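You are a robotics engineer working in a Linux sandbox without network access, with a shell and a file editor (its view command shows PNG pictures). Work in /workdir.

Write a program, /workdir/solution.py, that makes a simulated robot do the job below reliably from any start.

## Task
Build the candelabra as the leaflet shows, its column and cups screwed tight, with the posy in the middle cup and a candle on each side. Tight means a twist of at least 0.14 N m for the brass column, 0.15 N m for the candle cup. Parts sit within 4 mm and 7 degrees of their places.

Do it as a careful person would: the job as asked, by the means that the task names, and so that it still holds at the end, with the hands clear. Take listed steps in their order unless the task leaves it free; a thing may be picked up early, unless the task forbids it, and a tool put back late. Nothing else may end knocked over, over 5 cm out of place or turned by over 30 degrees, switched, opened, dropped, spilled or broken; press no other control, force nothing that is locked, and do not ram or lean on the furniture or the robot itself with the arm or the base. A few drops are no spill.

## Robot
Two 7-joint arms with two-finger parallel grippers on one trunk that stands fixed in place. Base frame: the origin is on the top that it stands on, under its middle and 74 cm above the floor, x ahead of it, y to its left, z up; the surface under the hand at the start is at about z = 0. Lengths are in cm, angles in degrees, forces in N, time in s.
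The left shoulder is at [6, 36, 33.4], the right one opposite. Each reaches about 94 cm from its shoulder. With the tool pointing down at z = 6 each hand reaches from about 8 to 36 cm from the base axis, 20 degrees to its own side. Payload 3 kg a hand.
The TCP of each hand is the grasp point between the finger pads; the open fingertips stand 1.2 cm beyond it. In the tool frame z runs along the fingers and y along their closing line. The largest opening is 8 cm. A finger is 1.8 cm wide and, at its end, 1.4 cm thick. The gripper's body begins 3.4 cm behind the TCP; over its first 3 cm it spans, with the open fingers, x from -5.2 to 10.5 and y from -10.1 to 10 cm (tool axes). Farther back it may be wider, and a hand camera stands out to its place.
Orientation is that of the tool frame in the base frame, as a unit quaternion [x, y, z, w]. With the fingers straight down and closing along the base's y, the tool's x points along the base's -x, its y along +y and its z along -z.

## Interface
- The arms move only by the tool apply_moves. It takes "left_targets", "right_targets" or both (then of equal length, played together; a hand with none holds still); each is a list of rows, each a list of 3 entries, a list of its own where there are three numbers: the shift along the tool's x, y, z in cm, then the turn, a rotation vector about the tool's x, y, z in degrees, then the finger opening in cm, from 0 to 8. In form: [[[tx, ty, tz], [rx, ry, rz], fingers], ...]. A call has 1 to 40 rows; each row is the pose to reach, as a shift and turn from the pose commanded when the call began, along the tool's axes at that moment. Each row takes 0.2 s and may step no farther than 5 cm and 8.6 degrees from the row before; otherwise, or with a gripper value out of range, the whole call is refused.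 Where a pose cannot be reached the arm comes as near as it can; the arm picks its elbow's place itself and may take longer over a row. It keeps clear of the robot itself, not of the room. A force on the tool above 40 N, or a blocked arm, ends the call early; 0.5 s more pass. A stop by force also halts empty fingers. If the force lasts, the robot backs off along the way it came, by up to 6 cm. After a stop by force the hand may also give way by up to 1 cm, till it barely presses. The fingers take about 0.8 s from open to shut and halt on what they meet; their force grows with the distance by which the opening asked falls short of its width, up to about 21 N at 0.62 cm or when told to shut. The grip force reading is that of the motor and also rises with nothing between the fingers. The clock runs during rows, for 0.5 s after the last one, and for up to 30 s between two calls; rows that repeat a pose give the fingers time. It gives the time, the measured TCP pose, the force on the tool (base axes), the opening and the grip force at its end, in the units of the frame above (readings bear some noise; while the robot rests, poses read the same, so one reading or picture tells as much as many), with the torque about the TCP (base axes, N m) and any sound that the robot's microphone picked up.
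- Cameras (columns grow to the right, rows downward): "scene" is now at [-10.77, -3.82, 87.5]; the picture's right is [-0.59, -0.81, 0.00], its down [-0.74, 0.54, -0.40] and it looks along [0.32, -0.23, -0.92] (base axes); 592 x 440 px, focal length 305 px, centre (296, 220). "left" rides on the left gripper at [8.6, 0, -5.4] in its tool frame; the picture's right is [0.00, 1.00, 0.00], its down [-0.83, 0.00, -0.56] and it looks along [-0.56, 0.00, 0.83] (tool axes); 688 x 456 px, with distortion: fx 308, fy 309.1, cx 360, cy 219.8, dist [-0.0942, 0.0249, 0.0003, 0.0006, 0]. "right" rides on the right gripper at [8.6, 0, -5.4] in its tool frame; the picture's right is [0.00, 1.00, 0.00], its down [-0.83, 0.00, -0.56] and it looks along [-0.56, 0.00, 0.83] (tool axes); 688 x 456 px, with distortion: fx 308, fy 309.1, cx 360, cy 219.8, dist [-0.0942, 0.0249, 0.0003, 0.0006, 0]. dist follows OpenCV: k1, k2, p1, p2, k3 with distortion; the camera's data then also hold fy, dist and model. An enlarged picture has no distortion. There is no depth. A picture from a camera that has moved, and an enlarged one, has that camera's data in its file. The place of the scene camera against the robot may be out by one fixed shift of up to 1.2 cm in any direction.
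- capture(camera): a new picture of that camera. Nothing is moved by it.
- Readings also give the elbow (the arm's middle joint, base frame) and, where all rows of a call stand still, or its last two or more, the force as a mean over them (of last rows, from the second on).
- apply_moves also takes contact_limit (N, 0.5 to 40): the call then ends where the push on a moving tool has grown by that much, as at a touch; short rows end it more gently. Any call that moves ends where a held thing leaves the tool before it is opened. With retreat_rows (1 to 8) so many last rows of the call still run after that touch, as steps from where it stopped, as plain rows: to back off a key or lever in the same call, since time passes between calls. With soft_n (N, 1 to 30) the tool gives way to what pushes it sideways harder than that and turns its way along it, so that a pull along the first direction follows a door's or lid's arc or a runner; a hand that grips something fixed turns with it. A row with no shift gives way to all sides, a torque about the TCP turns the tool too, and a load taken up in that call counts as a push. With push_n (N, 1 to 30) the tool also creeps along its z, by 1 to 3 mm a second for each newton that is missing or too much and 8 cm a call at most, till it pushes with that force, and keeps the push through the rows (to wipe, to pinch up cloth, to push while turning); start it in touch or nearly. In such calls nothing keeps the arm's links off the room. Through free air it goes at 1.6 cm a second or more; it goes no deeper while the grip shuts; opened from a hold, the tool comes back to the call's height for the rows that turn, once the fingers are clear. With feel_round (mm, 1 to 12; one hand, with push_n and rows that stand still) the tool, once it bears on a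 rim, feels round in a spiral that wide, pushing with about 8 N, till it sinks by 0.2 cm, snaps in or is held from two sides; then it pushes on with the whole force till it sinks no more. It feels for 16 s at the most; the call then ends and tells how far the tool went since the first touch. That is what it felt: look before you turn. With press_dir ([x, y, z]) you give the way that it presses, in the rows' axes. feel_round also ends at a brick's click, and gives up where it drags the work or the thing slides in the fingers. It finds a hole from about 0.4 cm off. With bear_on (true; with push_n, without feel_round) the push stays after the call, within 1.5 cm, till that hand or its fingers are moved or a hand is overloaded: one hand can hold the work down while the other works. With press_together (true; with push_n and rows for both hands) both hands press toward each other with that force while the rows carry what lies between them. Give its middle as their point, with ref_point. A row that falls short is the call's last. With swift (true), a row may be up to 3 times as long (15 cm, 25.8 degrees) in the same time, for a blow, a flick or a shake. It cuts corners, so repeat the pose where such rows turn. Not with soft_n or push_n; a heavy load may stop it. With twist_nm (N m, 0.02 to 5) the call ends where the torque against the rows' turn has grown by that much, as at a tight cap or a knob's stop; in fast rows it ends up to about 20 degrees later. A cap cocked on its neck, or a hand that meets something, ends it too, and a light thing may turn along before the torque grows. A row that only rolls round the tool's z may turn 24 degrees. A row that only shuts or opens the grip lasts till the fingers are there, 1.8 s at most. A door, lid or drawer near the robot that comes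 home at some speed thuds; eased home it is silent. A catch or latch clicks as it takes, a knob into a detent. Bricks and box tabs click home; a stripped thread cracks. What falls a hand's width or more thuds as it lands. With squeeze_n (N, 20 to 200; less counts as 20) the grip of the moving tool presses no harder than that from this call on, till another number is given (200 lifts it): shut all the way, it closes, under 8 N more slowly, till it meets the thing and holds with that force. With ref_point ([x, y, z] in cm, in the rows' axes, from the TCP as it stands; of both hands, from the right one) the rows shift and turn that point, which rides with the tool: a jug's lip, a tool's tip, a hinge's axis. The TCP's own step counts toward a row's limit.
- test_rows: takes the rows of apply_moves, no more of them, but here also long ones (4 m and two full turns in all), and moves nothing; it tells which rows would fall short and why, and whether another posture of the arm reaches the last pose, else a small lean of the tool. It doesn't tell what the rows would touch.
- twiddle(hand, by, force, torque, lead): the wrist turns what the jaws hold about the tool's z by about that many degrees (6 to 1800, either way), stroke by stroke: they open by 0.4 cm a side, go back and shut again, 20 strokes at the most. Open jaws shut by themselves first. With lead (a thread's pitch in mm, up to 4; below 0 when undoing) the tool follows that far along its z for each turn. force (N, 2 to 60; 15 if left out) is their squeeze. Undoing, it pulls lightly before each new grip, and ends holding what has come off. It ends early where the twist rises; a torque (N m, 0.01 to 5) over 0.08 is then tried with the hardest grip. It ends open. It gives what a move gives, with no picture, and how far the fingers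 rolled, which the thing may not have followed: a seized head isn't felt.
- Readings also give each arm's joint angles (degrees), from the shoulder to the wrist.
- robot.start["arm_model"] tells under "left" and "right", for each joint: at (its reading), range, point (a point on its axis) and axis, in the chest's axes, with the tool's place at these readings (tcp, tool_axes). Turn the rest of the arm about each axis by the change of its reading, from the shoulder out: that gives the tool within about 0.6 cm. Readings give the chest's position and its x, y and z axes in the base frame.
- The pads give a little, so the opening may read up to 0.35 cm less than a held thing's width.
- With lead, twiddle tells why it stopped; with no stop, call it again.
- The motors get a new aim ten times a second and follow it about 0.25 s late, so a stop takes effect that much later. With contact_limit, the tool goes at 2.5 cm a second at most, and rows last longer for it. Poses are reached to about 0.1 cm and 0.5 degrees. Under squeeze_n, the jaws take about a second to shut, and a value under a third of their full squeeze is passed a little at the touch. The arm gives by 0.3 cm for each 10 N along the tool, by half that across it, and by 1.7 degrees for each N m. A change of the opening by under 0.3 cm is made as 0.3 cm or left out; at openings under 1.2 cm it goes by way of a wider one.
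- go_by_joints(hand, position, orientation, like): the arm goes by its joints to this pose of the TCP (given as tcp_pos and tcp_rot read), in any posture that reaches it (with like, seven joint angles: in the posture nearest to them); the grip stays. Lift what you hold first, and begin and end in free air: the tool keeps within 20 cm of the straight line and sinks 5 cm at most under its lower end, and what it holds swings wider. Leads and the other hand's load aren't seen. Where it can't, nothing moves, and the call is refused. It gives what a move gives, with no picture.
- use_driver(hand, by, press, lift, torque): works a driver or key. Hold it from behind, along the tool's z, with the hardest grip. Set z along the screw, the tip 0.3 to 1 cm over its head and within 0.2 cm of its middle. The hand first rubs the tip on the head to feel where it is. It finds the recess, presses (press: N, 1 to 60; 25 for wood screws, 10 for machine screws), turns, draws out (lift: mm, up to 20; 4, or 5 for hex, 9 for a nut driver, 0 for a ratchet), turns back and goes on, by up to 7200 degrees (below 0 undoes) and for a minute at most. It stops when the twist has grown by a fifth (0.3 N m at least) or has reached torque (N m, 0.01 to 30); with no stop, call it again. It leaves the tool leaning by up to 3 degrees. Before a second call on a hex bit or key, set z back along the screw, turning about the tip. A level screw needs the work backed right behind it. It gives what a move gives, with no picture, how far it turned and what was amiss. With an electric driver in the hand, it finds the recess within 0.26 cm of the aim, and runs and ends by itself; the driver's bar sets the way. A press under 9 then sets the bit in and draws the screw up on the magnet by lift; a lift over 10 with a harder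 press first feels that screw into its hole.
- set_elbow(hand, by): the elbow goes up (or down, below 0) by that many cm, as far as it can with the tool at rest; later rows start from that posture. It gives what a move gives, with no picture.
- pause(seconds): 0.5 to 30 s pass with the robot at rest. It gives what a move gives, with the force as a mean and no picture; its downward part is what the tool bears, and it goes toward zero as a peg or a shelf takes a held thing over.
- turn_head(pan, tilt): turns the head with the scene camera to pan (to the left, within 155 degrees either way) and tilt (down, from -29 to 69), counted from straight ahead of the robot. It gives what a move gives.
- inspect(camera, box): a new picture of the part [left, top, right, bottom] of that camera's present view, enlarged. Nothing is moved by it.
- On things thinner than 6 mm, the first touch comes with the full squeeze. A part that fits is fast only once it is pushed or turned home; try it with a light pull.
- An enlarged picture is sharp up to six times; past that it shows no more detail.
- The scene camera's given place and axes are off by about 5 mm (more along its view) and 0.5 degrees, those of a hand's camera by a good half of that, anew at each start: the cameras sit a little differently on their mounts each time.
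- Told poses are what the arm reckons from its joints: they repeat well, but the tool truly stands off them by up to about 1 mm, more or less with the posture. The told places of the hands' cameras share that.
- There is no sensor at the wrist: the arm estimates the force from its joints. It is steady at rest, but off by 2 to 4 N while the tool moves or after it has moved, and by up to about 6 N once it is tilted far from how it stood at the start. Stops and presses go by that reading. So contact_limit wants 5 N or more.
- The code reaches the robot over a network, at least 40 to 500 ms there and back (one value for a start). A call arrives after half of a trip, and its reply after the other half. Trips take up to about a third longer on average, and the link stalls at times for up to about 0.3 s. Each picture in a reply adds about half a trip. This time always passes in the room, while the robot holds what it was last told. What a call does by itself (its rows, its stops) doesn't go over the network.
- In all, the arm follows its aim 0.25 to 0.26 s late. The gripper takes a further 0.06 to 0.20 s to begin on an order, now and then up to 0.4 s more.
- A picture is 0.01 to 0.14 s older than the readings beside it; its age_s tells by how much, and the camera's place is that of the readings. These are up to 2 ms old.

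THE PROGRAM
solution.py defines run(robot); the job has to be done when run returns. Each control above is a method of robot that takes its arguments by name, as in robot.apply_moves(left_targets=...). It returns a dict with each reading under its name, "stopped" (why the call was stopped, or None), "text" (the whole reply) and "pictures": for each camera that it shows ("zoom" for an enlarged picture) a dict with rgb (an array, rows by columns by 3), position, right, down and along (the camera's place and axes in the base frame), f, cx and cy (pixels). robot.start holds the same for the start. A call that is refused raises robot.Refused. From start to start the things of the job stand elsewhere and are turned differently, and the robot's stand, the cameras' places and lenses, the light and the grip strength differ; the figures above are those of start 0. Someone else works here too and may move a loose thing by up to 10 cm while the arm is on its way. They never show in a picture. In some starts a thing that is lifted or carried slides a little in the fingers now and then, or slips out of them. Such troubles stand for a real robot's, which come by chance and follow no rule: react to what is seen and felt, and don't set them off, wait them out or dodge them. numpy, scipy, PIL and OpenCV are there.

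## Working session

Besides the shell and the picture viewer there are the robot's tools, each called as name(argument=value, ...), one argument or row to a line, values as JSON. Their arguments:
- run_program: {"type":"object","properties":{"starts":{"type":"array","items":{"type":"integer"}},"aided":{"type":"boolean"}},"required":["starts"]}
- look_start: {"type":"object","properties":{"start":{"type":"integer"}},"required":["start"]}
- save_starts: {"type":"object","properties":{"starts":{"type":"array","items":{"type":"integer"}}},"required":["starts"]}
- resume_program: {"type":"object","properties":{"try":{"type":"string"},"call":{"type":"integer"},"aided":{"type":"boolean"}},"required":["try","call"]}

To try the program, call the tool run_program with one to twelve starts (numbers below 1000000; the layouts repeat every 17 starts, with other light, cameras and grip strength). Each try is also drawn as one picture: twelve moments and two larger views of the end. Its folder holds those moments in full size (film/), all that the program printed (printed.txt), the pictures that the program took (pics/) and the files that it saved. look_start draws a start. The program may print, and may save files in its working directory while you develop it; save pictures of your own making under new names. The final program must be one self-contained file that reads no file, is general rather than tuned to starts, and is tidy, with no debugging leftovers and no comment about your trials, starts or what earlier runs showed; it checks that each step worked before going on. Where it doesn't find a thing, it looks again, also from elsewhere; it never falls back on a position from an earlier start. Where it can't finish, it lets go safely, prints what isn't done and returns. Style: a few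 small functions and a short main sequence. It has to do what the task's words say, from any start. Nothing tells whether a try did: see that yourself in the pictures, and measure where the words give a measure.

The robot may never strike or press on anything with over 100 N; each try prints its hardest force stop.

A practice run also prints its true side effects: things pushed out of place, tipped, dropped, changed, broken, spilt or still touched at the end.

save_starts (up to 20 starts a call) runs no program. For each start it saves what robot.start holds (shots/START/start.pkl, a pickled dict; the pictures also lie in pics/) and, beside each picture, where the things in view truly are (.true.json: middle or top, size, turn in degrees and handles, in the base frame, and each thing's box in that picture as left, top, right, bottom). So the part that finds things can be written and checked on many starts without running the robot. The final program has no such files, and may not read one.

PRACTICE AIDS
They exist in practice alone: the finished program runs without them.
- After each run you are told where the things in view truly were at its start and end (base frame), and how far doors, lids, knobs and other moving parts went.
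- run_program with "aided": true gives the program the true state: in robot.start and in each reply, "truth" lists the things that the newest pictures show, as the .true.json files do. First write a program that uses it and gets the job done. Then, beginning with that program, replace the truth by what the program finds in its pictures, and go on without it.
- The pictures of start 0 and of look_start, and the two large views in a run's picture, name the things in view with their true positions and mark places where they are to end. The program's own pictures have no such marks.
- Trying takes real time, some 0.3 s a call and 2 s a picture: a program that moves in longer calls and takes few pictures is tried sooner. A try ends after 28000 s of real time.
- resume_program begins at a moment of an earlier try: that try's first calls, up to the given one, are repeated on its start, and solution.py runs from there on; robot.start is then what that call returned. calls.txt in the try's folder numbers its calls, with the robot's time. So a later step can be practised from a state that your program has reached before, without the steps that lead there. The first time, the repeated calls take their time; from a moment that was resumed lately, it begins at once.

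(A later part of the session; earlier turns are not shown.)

```bash
cd /workdir && ls && ls dev src && wc -l src/*.py && cat build dev/mk.sh dev/two && cat /tmp/d.py
```

```text
build
dev
pics
py
runs
shots
solution.py
src
start0
dev:
__pycache__
ba.py
base.py
core.py
dry.py
dtest.py
ex.py
fit0.py
he_left_0.npy
he_right_0.npy
hooks.py
kin.py
lg
log
mk.sh
mock.py
mont.py
near.py
pics.py
probe.pkl
prof.py
res
scene0.pkl
scene1.pkl
scene10.pkl
scene11.pkl
scene12.pkl
scene13.pkl
scene14.pkl
scene15.pkl
scene16.pkl
scene2.pkl
scene3.pkl
scene4.pkl
scene5.pkl
scene6.pkl
scene7.pkl
scene8.pkl
scene9.pkl
set037.pkl
src_035
src_037
sub.py
sv.py
sv7b.pkl
svs.py
tw.py
two
w1.py
why.py

src:
a_geom.py
b_shapes.py
c_arm.py
d_see.py
e_move.py
f_plan.py
g_look.py
h_find.py
i_scene.py
j_grips.py
k_work.py
z_main.py
   98 src/a_geom.py
  118 src/b_shapes.py
   97 src/c_arm.py
  242 src/d_see.py
  145 src/e_move.py
  239 src/f_plan.py
   49 src/g_look.py
  152 src/h_find.py
   90 src/i_scene.py
  394 src/j_grips.py
  346 src/k_work.py
   79 src/z_main.py
 2049 total
#!/bin/bash
cd /workdir; cat src/*.py dev/hooks.py > dev/core.py
#!/bin/bash
# solution.py = dev build (self-contained, with traces); optional extra file appended
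cd /workdir; ./build; cat dev/core.py $1 > solution.py
#!/bin/bash
# dev/two "args1" "args2": two dry runs side by side
cd /workdir; export OMP_NUM_THREADS=1 OPENBLAS_NUM_THREADS=1
./py dev/dry.py $1 > /tmp/d1.txt 2>&1 & ./py dev/dry.py $2 > /tmp/d2.txt 2>&1; wait; cat /tmp/d1.txt /tmp/d2.txt | cut -c1-420
from svs import *
import time,sys
NM=dict(NAMES,**{'parts board':STANDS[0],'candle holder block':STANDS[1],'branch holder':STANDS[2]})
for k in map(int,sys.argv[1:]):
    ps=balanced(k); T=truth_of(k); t=time.time(); H=colour_hulls(ps); known=[]
    line=[]
    ALL.clear(); known=find(STANDS,H,ps,[])
    for s in STANDS+list(dict.fromkeys(KIT)):
        if s not in STANDS: known+=find([s]*KIT.count(s),H,ps,known)
        F=[t for t in known if t.shape is s]; AL=[t for t in ALL if t.shape is s]
        tr=[t for t in T if NM.get(t['name']) is s]
        def err(f):
            if not tr: return 0,0
            o=min(tr,key=lambda t:norm(f.middle-t['centre'])); return norm((f.middle-o['centre'])[:2 if s in STANDS else 3]),abs(angle(f.pose[:3,2],UP)-o['tilt'])
        good=lambda f:err(f)[0]<.6 and err(f)[1]<15
        far=[f.merit for f in AL if err(f)[0]>2]; near=[f.merit for f in AL if err(f)[0]<2 and not good(f)]
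        line.append(f"{s.name} "+','.join(f"{f.merit:.2f}"+('' if good(f) else '!!')+f"/{err(f)[0]:.2f}" for f in F)+(' MISSING' if len(F)<max(1,KIT.count(s)) else '')+f" [{max(near,default=0):.2f} {max(far,default=0):.2f}]")
    print(k,'%.0fs'%(time.time()-t),' '.join(line))
    C=clutter_in(ps,known); pickle.dump(([(t.shape.name,t.pose) for t in known],C),open(f'/workdir/dev/scene{k}.pkl','wb'))
```

```bash
cd /workdir && cat src/a_geom.py src/b_shapes.py src/c_arm.py src/d_see.py
```

```text
"""Build the candelabra: column, branch, drip dishes, cups, posy and candles. Lengths in cm."""
import functools
import itertools
import math
from dataclasses import dataclass, replace

import cv2
import numpy as np
from scipy import ndimage
from scipy.optimize import least_squares
from scipy.spatial import cKDTree
from scipy.spatial.transform import Rotation

UP = np.array([0.0, 0.0, 1.0])
RANDOM = np.random.default_rng(0)


def trace(*words):  # DEV
    print(*words)  # DEV


class Failed(Exception):
    """A step did not work."""


class Refusal(Failed):
    """The robot did not take a call."""


# ---------------------------------------------------------------- geometry

def norm(v):
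    return np.linalg.norm(v, axis=-1)


def unit(v):
    return np.asarray(v, float) / np.maximum(norm(v), 1e-9)[..., None]


def shift(x=0.0, y=0.0, z=0.0):
    """Translation as a 4 x 4 matrix; arrays give an array of them."""
    T = np.tile(np.eye(4), np.shape(x + y + z) + (1, 1))
    T[..., 0, 3], T[..., 1, 3], T[..., 2, 3] = x, y, z
    return T


def turn(axis, degrees):
    """Rotation about x, y or z as a 4 x 4 matrix; an array of angles gives an array of them."""
    a = np.radians(degrees)
    i, j = {'x': (1, 2), 'y': (2, 0), 'z': (0, 1)}[axis]
    T = np.tile(np.eye(4), np.shape(a) + (1, 1))
    T[..., i, i] = T[..., j, j] = np.cos(a)
    T[..., j, i], T[..., i, j] = np.sin(a), -np.sin(a)
    return T


def nudge(x):
    """The pose for a shift x[:3] and a rotation vector x[3:6] in degrees."""
    T = shift(*x[:3])
    T[:3, :3] = Rotation.from_rotvec(x[3:6], degrees=True).as_matrix()
    return T


def between(A, B):
    """The six numbers that nudge pose A into pose B."""
    D = np.linalg.inv(A) @ B
    return np.r_[D[:3, 3], Rotation.from_matrix(D[:3, :3]).as_rotvec(degrees=True)]


def about(pose, degrees):
    """A turn about the upright line through the pose's origin."""
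    return shift(*pose[:3, 3]) @ turn('z', degrees) @ shift(*-pose[:3, 3])


def carry(T, points):
    return points @ np.swapaxes(T[..., :3, :3], -1, -2) + T[..., None, :3, 3]


def angle(a, b):
    return math.degrees(math.acos(np.clip(unit(a) @ unit(b), -1, 1)))


def bearing(v):
    return math.degrees(math.atan2(v[1], v[0]))


def pointing(origin, z):
    """A pose at origin whose z axis is z, reached by the shortest turn."""
    axis = np.cross(UP, z) if angle(UP, z) < 179 else [1, 0, 0]
    return nudge(np.r_[origin, unit(axis) * angle(UP, z)])


def tool_down(heading, lean=0.0):
    """Fingers down, camera toward the heading; a positive lean raises the camera side."""
    return turn('z', heading) @ turn('x', 180) @ turn('y', lean)


inv = np.linalg.inv


# ---------------------------------------------------------------- the parts' shapes (z up from the underside)

def circle(radius, z, n=40):
    a = np.arange(n) * 2 * np.pi / n
    return np.column_stack([radius * np.cos(a), radius * np.sin(a), np.full(n, z)])


def lathe(profile, x=0.0):
    """Convex pieces of a turned body, from (radius, z) pairs."""
    return [np.vstack([circle(*a), circle(*b)]) + (x, 0, 0) for a, b in zip(profile, profile[1:]) if a[1] != b[1]]


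def tube(path, radius):
    """Convex pieces of a bent rod, from (x, z) pairs."""
    ends = np.insert(np.array(path, float), 1, 0, axis=1)
    return [carry(pointing(a, b - a), lathe([(radius, -0.08), (radius, norm(b - a) + 0.08)])[0])
            for a, b in zip(ends, ends[1:])]


def block(length, width, height):
    """The one convex piece of a block."""
    corners = np.array([(-1, -1), (1, -1), (1, 1), (-1, 1)]) * [length / 2, width / 2]
    loop = np.vstack([np.linspace(a, b, 48, endpoint=False) for a, b in zip(corners, np.roll(corners, -1, 0))])
    return [np.vstack([np.insert(loop, 2, z, axis=1) for z in (0, height)])]


def thinned(points, cell):
    return points[np.unique(np.round(points / cell), axis=0, return_index=True)[1]]


def filled(pieces):
    """Points that fill convex pieces, those on the surface first."""
    loops = [a + (b - a) * t for piece in pieces for a, b in [np.split(piece, 2)]
             for t in np.linspace(0, 1, 2 + int(norm(b[0] - a[0]) / 0.4))]
    inner = [loop.mean(0) + (loop - loop.mean(0)) * t for loop in loops
             for t in np.arange(0, 1, 0.4 / norm(loop - loop.mean(0)).max())]
    return thinned(np.vstack(loops + inner), 0.35)


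@dataclass(eq=False)
class Shape:
    name: str
    colour: str
    pieces: list  # convex point sets
    rings: list  # sharp circular edges: (x, radius, z, the way that their face looks along z)
    rests: list  # how it may be found: (tilt, height of what it rests on)
    lying: float = None  # its tilt when it is laid down
    round: bool = True
    blooms: list = ()  # pieces that only take up room

    def __post_init__(self):
        self.body, self.cloud = filled(self.pieces), filled([*self.pieces, *self.blooms])
        self.height = self.cloud[:, 2].max()

    def rested(self, tilt, level=0.0):
        """Its pose at rest, with its middle over the origin."""
        pose = turn('x', tilt) @ shift(z=-self.height / 2)
        return shift(z=level - carry(pose, self.cloud)[:, 2].min()) @ pose


@dataclass(eq=False)
class Thing:
    shape: Shape
    pose: np.ndarray
    close: bool = False  # whether it was seen from close by

    @property
    def cloud(self):
        return carry(self.pose, self.shape.cloud)

    @property
    def middle(self):
        return (self.pose @ shift(z=self.shape.height / 2))[:3, 3]

    @property
    def tilt(self):
        return angle(self.pose[:3, 2], UP)

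    @property
    def pieces(self):
        return [carry(self.pose, piece) for piece in [*self.shape.pieces, *self.shape.blooms]]


ARM_X, SEAT_Z, PEG, BOSS_Z, CUP_FLOOR = 8.8, 6.1, 2.1, 2.6, 1.0
BEND = [(0.8, 4.1), (3.1, 4.45), (6.25, 2.9), (8.1, 3.1), (8.7, 3.7), (ARM_X, 5.1)]
SEAT = [(0.55, 5.1), (1.2, 5.87), (1.2, SEAT_Z), (0.3, SEAT_Z), (0.3, 6.93), (0.2, 7.05)]
HUB = [(0.6, 0), (0.8, 0.2), (0.8, PEG), (1.25, PEG), (1.25, 2.6), (0.9, 2.9), (0.9, 5.5)] + SEAT[1:]
STUDS = (0.0, -ARM_X, ARM_X)

BOSS = Shape('boss', 'brass', lathe([(1.5, 2.0), (1.5, BOSS_Z), (0.4, BOSS_Z), (0.4, 3.3), (0.3, 3.4)]),
             [(0, 1.5, BOSS_Z, 1), (0, 0.3, 3.4, 1)], [])
FOOT = Shape('foot', 'brass', lathe([(5.6, 0), (5.6, 0.72), (5.52, 0.82), (1.5, 2.0)]) + BOSS.pieces,
             [(0, 5.56, 0.8, 1)] + BOSS.rings, [(0, 0)])
COLUMN = Shape('column', 'brass', lathe([(1.5, 0), (1.5, 0.5), (1.05, 1.0), (0.95, 1.4), (1.2, 2.8), (0.95, 4.2),
                                         (1.3, 4.8), (1.3, 7.0)]),
               [(0, 1.3, 7.0, 1), (0, 0.95, 7.0, 1), (0, 1.5, 0, -1)], [(92, 0), (0, 0), (180, 0), (92, 0.8)], 92)
BRANCH = Shape('branch', 'brass', lathe(HUB) + lathe(SEAT, -ARM_X) + lathe(SEAT, ARM_X) + tube(BEND, 0.42)
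               + tube([(-x, z) for x, z in BEND], 0.42),
               [(x, r, z, 1) for x in STUDS for r, z in ((1.2, SEAT_Z), (0.2, 7.05))],
               [(0, 0), (0, 0.9), (92, 0)], 92, round=False)
DISH = Shape('dish', 'brass', lathe([(1.2, 0), (2.6, 0.45), (2.6, 1.1)]),
             [(0, 2.6, 1.1, 1), (0, 2.44, 1.1, 1), (0, 0.36, 0.25, 1), (0, 1.2, 0, -1), (0, 0.36, 0, -1)],
             [(0, 1.6), (0, 0), (0, 0.8), (0, 3), (180, 0), (180, 0.8)], 80)
CUP = Shape('cup', 'brass', lathe([(1.1, 0), (1.1, 0.5), (1.45, 1.1), (1.45, 3.4)]),
            [(0, 1.45, 3.4, 1), (0, 1.2, 3.4, 1), (0, 1.1, 0, -1)], [(0, 0), (0, 0.8), (90, 0), (90, 0.8), (180, 0)], 90)
CANDLE = Shape('candle', 'wax', lathe([(0.9, 0), (1.05, 0.2), (1.05, 11.2), (0.3, 12.6)]), [],
               [(0, 0.8), (0, 0), (90, 0), (90, 0.8)], 90)
BLOOMS = Shape('blooms', 'flower', lathe([(1.0, 5.0), (1.4, 6.0), (2.3, 6.3), (2.45, 7.6), (1.0, 9.4)]), [], [])
POSY = Shape('posy', 'flower', lathe([(0.85, 0), (1.05, 0.25), (1.05, 5.0)]), [], [(78, 0), (0, 0), (0, 0.8)], 78,
             blooms=BLOOMS.pieces)
SCONCE = Shape('cup', 'brass', CUP.pieces + [piece - (0, 0, 0.25) for piece in DISH.pieces], CUP.rings[:2], [])
SEAT_TOP = Shape('seat', 'brass', lathe(SEAT), [(0, 1.2, SEAT_Z, 1), (0, 0.2, 7.05, 1)], [])
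STUD = Shape('stud', 'brass', lathe([(0.3, 0.3), (0.3, 0.83), (0.2, 0.95)]), [(0, 0.2, 0.95, 1)], [])  # over a dish
STANDS = [Shape(name, 'wood', block(*size), [], [(0, 0)], round=False) for name, size in (
    ('board', (12.4, 19.6, 0.8)), ('candle block', (6, 19, 3)), ('branch holder', (12, 5.6, 3)))]
KIT = [FOOT, BRANCH, DISH, DISH, DISH, COLUMN, CUP, CUP, CUP, CANDLE, CANDLE, POSY]


# ---------------------------------------------------------------- the arms' model

def hand_balls(gap):
    """Balls (x, y, z, radius) in the tool frame that fill the gripper."""
    fingers = [(x, s * (gap / 2 + y), z, r) for s in (-1, 1) for x, y, z, r in (
        (-0.3, 0.7, 0.4, 0.7), (0.3, 0.7, 0.4, 0.7), (-0.3, 0.7, -0.4, 0.7), (0.3, 0.7, -0.4, 0.7),
        (0, 1.5, -1.6, 1.0), (0, 1.8, -2.9, 1.2))]
    fingers += [(x, s * (gap / 2 + y), 0.9, 0.15) for s in (-1, 1) for x in (-0.75, 0.75) for y in (0.15, 1.1)]
    palm = [(0, y, -5.7, 2.3) for y in np.linspace(-8.2, 8.2, 9)]
    back = [(0, y, -8.3, 2.7) for y in np.linspace(-7.6, 7.6, 5)]
    fittings = [(8.9, y, -6.6, 2.2) for y in (-0.7, 0.7)] + [(5.5, 0, -8.2, 1.5)]
    fittings += [(-4.1, y, z, 1.6) for y in (-1, 1) for z in (-5.4, -7.7)]
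    wrist = [(0, 0, z, 5.0) for z in (-14.5, -19.5, -24.5)]
    return np.array(fingers + palm + back + fittings + wrist, float)


PALM = [20, 24, 28, 29, 33, 34, 35, 41, 42, 43]  # the outermost of those balls behind the fingers


class Chain:
    """Forward and closed-form inverse kinematics of one arm, with the sizes that the robot tells."""

    RADII = np.array([6.7, 6.7, 6.7, 6.7, 6.5, 6.5, 6.0, 6.0, 5.8, 5.2, 4.2, 4.2, 5.0, 5.3])
    SHOULDER, ELBOW, FOREARM, BEYOND = slice(0, 4), slice(6, 8), slice(9, None), slice(6, None)

    def __init__(self, start, name):
        model = start['arm_model'][name]
        p = np.array(model['point'])
        self.shoulder = p[1] @ np.array(start['chest axes']) + start['chest position']
        self.side = np.sign(self.shoulder[1])  # the arms are mirror images
        self.sign = np.array([np.sign(model['axis'][0][2]), 1] * 4)[:7]
        self.low, self.high = np.sort(np.array(model['range']) * self.sign[:, None], axis=1).T
        crank = norm(p[3] - p[2])
        self.upper = np.array([crank, 0, norm(p[2] - p[1])])
        self.fore = np.array([-crank, 0, math.sqrt(norm(p[4] - p[3]) ** 2 - crank ** 2)])
        x, y, z = (model['tcp'] - p[5]) @ np.array(model['tool_axes']).T
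        self.tip = shift(-math.hypot(x, y), 0, z)

    def frames(self, q):
        """Poses of the upper arm, the forearm (at the wrist) and the tool."""
        q = np.moveaxis(q, -1, 0)
        upper = shift(*self.shoulder) @ turn('z', q[0]) @ turn('y', q[1]) @ turn('z', q[2])
        fore = upper @ shift(*self.upper) @ turn('y', q[3]) @ shift(*self.fore) @ turn('z', q[4])
        return upper, fore, fore @ turn('y', q[5]) @ self.tip @ turn('z', q[6])

    def balls(self, q):
        """Middles of the balls (RADII) that fill the links from the shoulder to the wrist."""
        swung, (upper, fore, _) = shift(*self.shoulder) @ turn('z', q[..., 0]), self.frames(q)
        links = [(swung, [(0, 8, -1.5), (0, -7.6, 0.5), (0, 4.6, -6.2)]), (swung @ turn('y', q[..., 1]), [(0, 4.7, 4.7)]),
                 (upper, [(0, 0, 14), (0, 0, 24), self.upper + (0, 5, 0), self.upper - (0, 5, 0)]),
                 (fore, [(0, 0, -32), (0, 0, -24), (0, -5.5, -16), (0, -8, -8), (0, -7.5, 0), (0, 0, 0)])]
        return np.concatenate([carry(pose, np.array(balls) * [1, self.side, 1]) for pose, balls in links], axis=-2)

    def solve(self, poses, step=5.0):
        """All postures for the poses, over a sweep of the last joint: (index of the pose, joints)."""
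        sweep = np.arange(self.low[6] + 4, self.high[6] - 3, step)
        index, q7 = np.repeat(np.arange(len(poses)), len(sweep)), np.tile(sweep, len(poses))
        wrist = poses[index] @ turn('z', -q7) @ inv(self.tip)
        reach, y6 = wrist[:, :3, 3] - self.shoulder, wrist[:, :3, 1]
        a, b, u = norm(self.upper), norm(self.fore), unit(reach)
        bend = (norm(reach) ** 2 - a * a - b * b) / (2 * a * b)
        q4 = np.degrees(np.arccos(bend.clip(-1, 1))) + bearing(self.upper[[2, 0]]) - bearing(self.fore[[2, 0]])
        v = self.upper + turn('y', q4)[:, :3, :3] @ self.fore
        droop = np.degrees(np.arctan2(v[:, 0], v[:, 2]))
        along = (u * y6).sum(1)
        side = y6 - along[:, None] * u
        c = -along / np.tan(np.radians(q4 - droop)) / np.maximum(norm(side), 1e-9)
        k = np.flatnonzero((abs(bend) < 1) & (abs(c) < 1))
        k, way = np.tile(k, 2), np.repeat([1, -1], len(k))
        e = c[k, None] * unit(side[k]) + (way * np.sqrt(1 - c[k] ** 2))[:, None] * np.cross(u[k], unit(side[k]))
        R = np.stack([e, np.cross(u[k], e), u[k]], -1) @ turn('y', -droop[k])[:, :3, :3]
        W = np.swapaxes(R @ turn('y', q4[k])[:, :3, :3], 1, 2) @ wrist[k, :3, :3]
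        q = np.degrees([np.arctan2(R[:, 1, 2], R[:, 0, 2]), np.arccos(R[:, 2, 2].clip(-1, 1)),
                        np.arctan2(R[:, 2, 1], -R[:, 2, 0]), np.radians(q4[k]), np.arctan2(-W[:, 0, 1], W[:, 1, 1]),
                        np.arctan2(-W[:, 2, 0], W[:, 2, 2]), np.radians(q7[k])]).T
        flipped = q * [1, -1, 1, 1, 1, 1, 1] - np.sign(q) * [180, 0, 180, 0, 0, 0, 0]
        q, index = np.vstack([q, flipped]), np.tile(index[k], 2)
        good = self.slack(q).min(1) > 1.5
        return index[good], q[good]

    def slack(self, q):
        return np.minimum(q - self.low, self.high - q)

    def follow(self, q, poses):
        """The joints that reach the poses from postures q by the least motion, and how far they miss."""
        for _ in range(7):
            tools = self.frames(q[:, None] + np.vstack([np.zeros(7), 0.1 * np.eye(7)]))[2]
            rows = (tools[..., :3, :] * [20, 20, 20, 1]).reshape(len(q), 8, 12)
            miss = (poses[:, :3] * [20, 20, 20, 1]).reshape(-1, 12) - rows[:, 0]
            J = (rows[:, 1:] - rows[:, :1]) / 0.1
            damping = 1e-4 + 0.3 * np.exp(-self.slack(q) / 1.5)
            normal = J @ np.swapaxes(J, 1, 2) + damping[..., None] * np.eye(7)
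            q = q + np.linalg.solve(normal, J @ miss[..., None])[..., 0].clip(-15, 15)
            q = q.clip(self.low + 0.5, self.high - 0.5)
        return q, norm(miss)


# ---------------------------------------------------------------- pictures

def ramp(v, low, high):
    return np.clip((v - low) / (high - low), 0, 1)


class Picture:
    """A picture with its camera's pose and lens; covered marks what the robot itself hides."""

    def __init__(self, data, pose, cast=(0.0, 0.0)):
        self.pose, self.rgb = pose, np.asarray(data['rgb'], np.float32)
        self.focal = np.array([data['f'], data.get('fy', data['f'])])
        self.middle = np.array([data['cx'], data['cy']])
        self.dist = np.array(data.get('dist', np.zeros(5)), float)
        self.size = np.array(self.rgb.shape[1::-1])
        self.covered = np.zeros(self.rgb.shape[:2], np.uint8)
        log = np.log(cv2.GaussianBlur(self.rgb, (0, 0), 0.6) + 6)
        self.red, self.yellow = log[..., 0] - log[..., 1] - cast[0], log[..., 1] - log[..., 2] - cast[1]

    def likeness(self, colour):
        """From 0 to 1: how much each pixel has the colour."""
        a, b = self.red, self.yellow
        if colour == 'brass':
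            return ramp(b - 1.5 * a, 0.08, 0.25) * ramp(a, -0.06, 0.02)
        if colour == 'tape':
            return ramp(-a, 0.08, 0.16) * ramp(b, 0.1, 0.3)
        if colour == 'wax':
            return ramp(a - 0.5 * b, 0.2, 0.32) * ramp(b - 0.4 * a, -0.05, 0.08)
        if colour == 'wood':
            bare = ramp(a + b, 0.3, 0.45) * ramp(-abs(b - 1.5 * a + 0.02), -0.15, -0.09)
            return np.minimum(bare + 0.7 * self.likeness('brass') + 0.7 * self.likeness('wax'), 1)
        if colour == 'flower':
            others = self.likeness('table') + self.likeness('wood') + self.likeness('brass') + self.likeness('wax')
            return cv2.morphologyEx(1 - np.minimum(others, 1), cv2.MORPH_OPEN, np.ones((3, 3)))
        return ramp(-a - b, 0.1, 0.18) * ramp(-a, -0.08, 0)

    def depth(self, points):
        return (points - self.pose[:3, 3]) @ self.pose[:3, 2]

    def project(self, points):
        p = (points - self.pose[:3, 3]) @ self.pose[:3, :3]
        xy = p[..., :2] / np.maximum(p[..., 2:], 0.5)
        r = np.minimum((xy * xy).sum(-1, keepdims=True), 3.0)
        k1, k2, p1, p2 = self.dist[:4]
        xy = xy * (1 + k1 * r + k2 * r * r + 2 * (xy @ [p2, p1])[..., None].clip(-0.01, 0.01)) + r * [p2, p1]
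        return xy * self.focal + self.middle

    def ray(self, pixels):
        K = np.array([[self.focal[0], 0, self.middle[0]], [0, self.focal[1], self.middle[1]], [0, 0, 1]])
        xy = cv2.undistortPoints(np.array(pixels, float).reshape(-1, 1, 2), K, self.dist)[:, 0]
        return np.column_stack([xy, np.ones(len(xy))]) @ self.pose[:3, :3].T

    def on_level(self, pixels, z):
        rays = self.ray(pixels)
        return self.pose[:3, 3] + rays * ((z - self.pose[2, 3]) / np.minimum(rays[:, 2], -0.02))[:, None]

    def shows(self, pixels, border=2):
        inside = ((pixels >= border) & (pixels < self.size - border - 1)).all(-1)
        return inside & (lookup(self.covered, pixels) == 0)

    def paint(self, pieces, mask=None):
        mask = np.zeros_like(self.covered) if mask is None else mask
        for piece in pieces:
            hull = cv2.convexHull(np.round(self.project(piece).clip(-2e4, 2e4) * 16).astype(np.int32))
            cv2.fillConvexPoly(mask, hull, 1, shift=4)
        return mask


def lookup(image, pixels):
    u = np.round(pixels).astype(int)
    return image[u[..., 1].clip(0, image.shape[0] - 1), u[..., 0].clip(0, image.shape[1] - 1)]


def sample(image, pixels):
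    u = pixels.astype(np.float32)
    return cv2.remap(image, u[..., 0], u[..., 1], cv2.INTER_LINEAR, borderMode=cv2.BORDER_REPLICATE)


def edges_of(shape, pose, picture):
    """Points of the shape's outline and of its facing rings, with their normals in the picture."""
    pieces = [carry(pose, piece) for piece in shape.pieces]
    mask = picture.paint(pieces)
    step = min(0.15, np.ptp(shape.body[:, 0]) / 20) * picture.focal[0] / picture.depth(pose[:3, 3]) + 1
    points, normals = [], []

    def walk(loop):
        d = np.diff(picture.project(loop), axis=0)
        length = np.r_[0, np.cumsum(norm(d) + 1e-6)]
        s = np.arange(step / 2, length[-1], step)
        k = np.searchsorted(length, s) - 1
        t = ((s - length[k]) / (length[k + 1] - length[k]))[:, None]
        return loop[k] * (1 - t) + loop[k + 1] * t, unit(d[k, ::-1] * [1, -1])

    for piece in pieces:
        hull = cv2.convexHull(picture.project(piece).astype(np.float32), returnPoints=False)[:, 0]
        p, n = walk(piece[np.append(hull, hull[0])])
        outside = lookup(mask, picture.project(p) + 2.5 * n) == 0
        points.append(p[outside])
        normals.append(n[outside])
    eye = carry(inv(pose), picture.pose[None, :3, 3])[0]
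    for x, radius, z, facing in shape.rings:
        if unit(eye - (x, 0, z))[2] * facing > 0.2:
            loop = carry(pose, circle(radius, z) + (x, 0, 0))
            p, n = walk(np.vstack([loop, loop[:1]]))
            points.append(p)
            normals.append(n)
    points, normals = np.vstack(points), np.vstack(normals)
    u, blooms = picture.project(points), picture.paint([carry(pose, piece * [1.2, 1.2, 1]) for piece in shape.blooms])
    seen = picture.shows(u, 4) & (lookup(blooms, u) == 0)
    return points[seen], normals[seen]


def edge_strength(picture, pixels, normals, offsets):
    """How sharply the colour changes across each edge point, at the offsets (pixels) along its normal."""
    lines = pixels[:, None] + offsets[..., None] * normals[:, None]
    along = normals[:, None, ::-1] * [1, -1]
    across = 0.8 * normals[:, None]
    change = sum(sample(picture.rgb, lines + t * along + across) - sample(picture.rgb, lines + t * along - across)
                 for t in (-1.5, 0, 1.5)) / 3
    return norm(change) / (sample(picture.rgb, lines).mean(-1) + 40)


def align(views, spread, reach):
    """The change of some parameters that lays model edges on picture edges, and the share of them that fit.

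    views: (picture, pixels, normals, pixels per cm, d(offset along the normal) / d(parameter)).
    spread: how far each parameter may be out. reach: how far (cm) the edges are searched.
    """
    t = np.linspace(-reach, reach, 81)
    strength = np.vstack([edge_strength(picture, u, n, scale[:, None] * t) for picture, u, n, scale, _ in views])
    J = np.vstack([slope / scale[:, None] for _, _, _, scale, slope in views]) * spread
    pixel = 1 / np.concatenate([view[3] for view in views])
    rows, worth = np.arange(len(J)), strength / (strength + 0.15)
    worth = worth - worth.mean(1, keepdims=True)
    x, random = np.zeros(len(spread)), np.random.default_rng(0)
    for width in (1.0, 0.5, 0.25, 0.12):
        smooth = ndimage.gaussian_filter1d(worth, 2.5 * width, axis=1)
        tries = np.vstack([x, x + width * random.uniform(-2, 2, (500, len(x)))])
        score = smooth[rows, np.round((tries @ J.T / reach + 1) * 40).astype(int).clip(0, 80)].mean(1)
        x = tries[np.argmax(score - 0.002 * (tries ** 2).sum(1))]
    for width in (3.0, 2.0, 1.5):
        gate = width * np.maximum(pixel, 0.015)
        k = np.argmax(strength * np.exp(-0.5 * ((t - (J @ x)[:, None]) / gate[:, None]) ** 2), axis=1).clip(3, 77)
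        for _ in range(2):
            k = k + np.argmax(strength[rows[:, None], k[:, None] + [-1, 0, 1]], axis=1) - 1
        a, b, c = strength[rows[:, None], k[:, None] + [-1, 0, 1]].T
        found = t[k] + (t[1] - t[0]) * (0.5 * (a - c) / np.minimum(a - 2 * b + c, -1e-6)).clip(-1, 1)
        for _ in range(3):
            weight = ramp(b, 0.04, 0.25) / (1 + (2 * (found - J @ x) / gate) ** 2) ** 2 / (2 * gate) ** 2
            x = np.linalg.solve((J.T * weight) @ J + np.eye(len(x)), (J.T * weight) @ found)
    return x * spread, np.mean((abs(found - J @ x) < gate) & (b > 0.08))


def linearise(picture, points, normals, moved, count):
    """One entry of align's views; moved(x) gives the points after the parameters changed by x."""
    u = picture.project(points)
    slope = [((picture.project(moved(0.01 * e)) - u) * normals).sum(1) / 0.01 for e in np.eye(count)]
    return picture, u, normals, picture.focal[0] / picture.depth(points), np.column_stack(slope)


def refine(shape, pose, pictures, spread, axes=np.eye(4), reach=0.9):
    """Fit the shape's pose to the pictures' edges. spread: likely error along and about the given axes."""
    quality = 0.0
    for share in (1.0, 0.4):
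        views = []
        for picture in pictures:
            points, normals = edges_of(shape, pose, picture)
            if len(points) > 15:
                views.append(linearise(picture, points, normals, lambda x: carry(jog(shape, pose, axes, x), points), 6))
        if not views:
            return pose, 0.0
        x, quality = align(views, share * np.array(spread, float), share * reach)
        pose = jog(shape, pose, axes, x) @ pose
    return pose, quality


def jog(shape, pose, axes, x):
    """The motion for a nudge along and about the given axes, laid through the shape's middle."""
    pivot = axes.copy()
    pivot[:3, 3] = (pose @ shift(z=shape.body[:, 2].mean()))[:3, 3]
    return pivot @ nudge(x) @ inv(pivot)


def search(shape, pose, pictures, spread, axes=np.eye(4)):
    """Like refine, but while the fit is poor it is tried again from round about, and from where the best one lies."""
    best = refine(shape, pose, pictures, spread, axes)
    for wide in np.tile([(4, 4, 1, 0, 0, 0), (4, 4, 3, 2, 3, 3), (0.7, 0.7, 0.3, 0, 0, 0)], (12, 1)):
        if best[1] < 0.8:
            start = pose if wide[0] > 1 else shift(*(Thing(shape, best[0]).middle - Thing(shape, pose).middle)[:2]) @ pose
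            fit = refine(shape, jog(shape, start, axes, RANDOM.uniform(-wide, wide) * spread) @ start, pictures, spread, axes)
            best = fit if fit[1] > best[1] + 0.04 else best
    return best


MOUNT = shift(8.6, 0, -5.4) @ turn('y', -34.2) @ turn('z', 90)


def finger_pieces(gap):
    """Convex pieces, in the tool frame, that cover the fingers."""
    def slab(z, x, inner, outer, s):
        return [(a, s * (gap / 2 + y), z) for a in (-x, x) for y in (inner, outer)]
    return [np.array(slab(*a, s) + slab(*b, s)) for s in (-1, 1) for a, b in (
        ((1.3, 0.98, -0.1, 1.5), (-0.7, 0.98, -0.1, 1.6)), ((-0.5, 1.0, 0.7, 1.7), (-3.6, 1.2, 0.5, 2.8)))]


def pad_edges(gap):
    """Lines in the tool frame where the dark finger pads end: (point, direction along the line)."""
    t = np.linspace(0, 1, 14)[:, None]
    lines = [((0.88, 0.93, -0.5), (0.88, 0.93, 0.8)), ((-0.7, 0.81, -0.59), (0.7, 0.81, -0.59)),
             ((0.88, 0.15, 0.95), (0.88, 0.8, 0.95)), ((-0.88, 0.15, -0.59), (-0.88, 0.7, -0.59))]
    ends = np.array([(np.array(line) + (0, gap / 2, 0)) * (1, s, 1) for line in lines for s in (-1, 1)])
    return np.vstack([a + t * (b - a) for a, b in ends]), np.repeat(ends[:, 1] - ends[:, 0], len(t), axis=0)


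def true_mount(pictures, gap):
    """Where a hand camera really sits in the tool frame, from its pictures of the finger pads."""
    points, directions = pad_edges(gap)
    dark = np.array([(x, s * (gap / 2 + y), z) for s in (-1, 1) for y in (0.15, 0.7)
                     for x, z in ((0.88, 0.7), (0.88, 0.1), (0.6, -0.59), (-0.5, -0.59))])
    light = np.array([(x, s * (gap / 2 + y), z) for s in (-1, 1) for x, y, z in (
        (0.88, 1.15, 0.7), (0.88, 1.15, 0.1), (0.88, 1.15, -0.5), (0.5, 1.0, -0.8), (-0.5, 1.0, -0.8))])
    steps = np.array(list(itertools.product(*[np.arange(-r, r, 0.06) for r in (0.9, 0.9, 1.4)])))
    first = pictures[0]
    first.pose = MOUNT
    grey, moves = np.log(first.rgb.mean(2) + 10), steps[:, None] @ MOUNT[:3, :3].T
    score = sum(sign * lookup(grey, first.project(p - moves)).mean(1) for sign, p in ((1, light), (-1, dark)))
    mount, quality = MOUNT @ shift(*steps[np.argmax(score - 0.01 * norm(steps))]), 0.0
    for reach in (0.3, 0.1):
        views = []
        for picture in pictures:
            picture.pose = mount
            u = picture.project(points)
            seen = picture.shows(u)
            normals = unit((picture.project(points + 0.01 * directions) - u)[:, ::-1] * [1, -1])
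            views.append(linearise(picture, points[seen], normals[seen],
                                   lambda x: carry(mount @ inv(nudge(x)) @ inv(mount), points[seen]), 6))
        x, quality = align(views, np.array([reach / 3] * 3 + [0.25] * 3), reach)
        mount = mount @ nudge(x)
    return mount, quality
```

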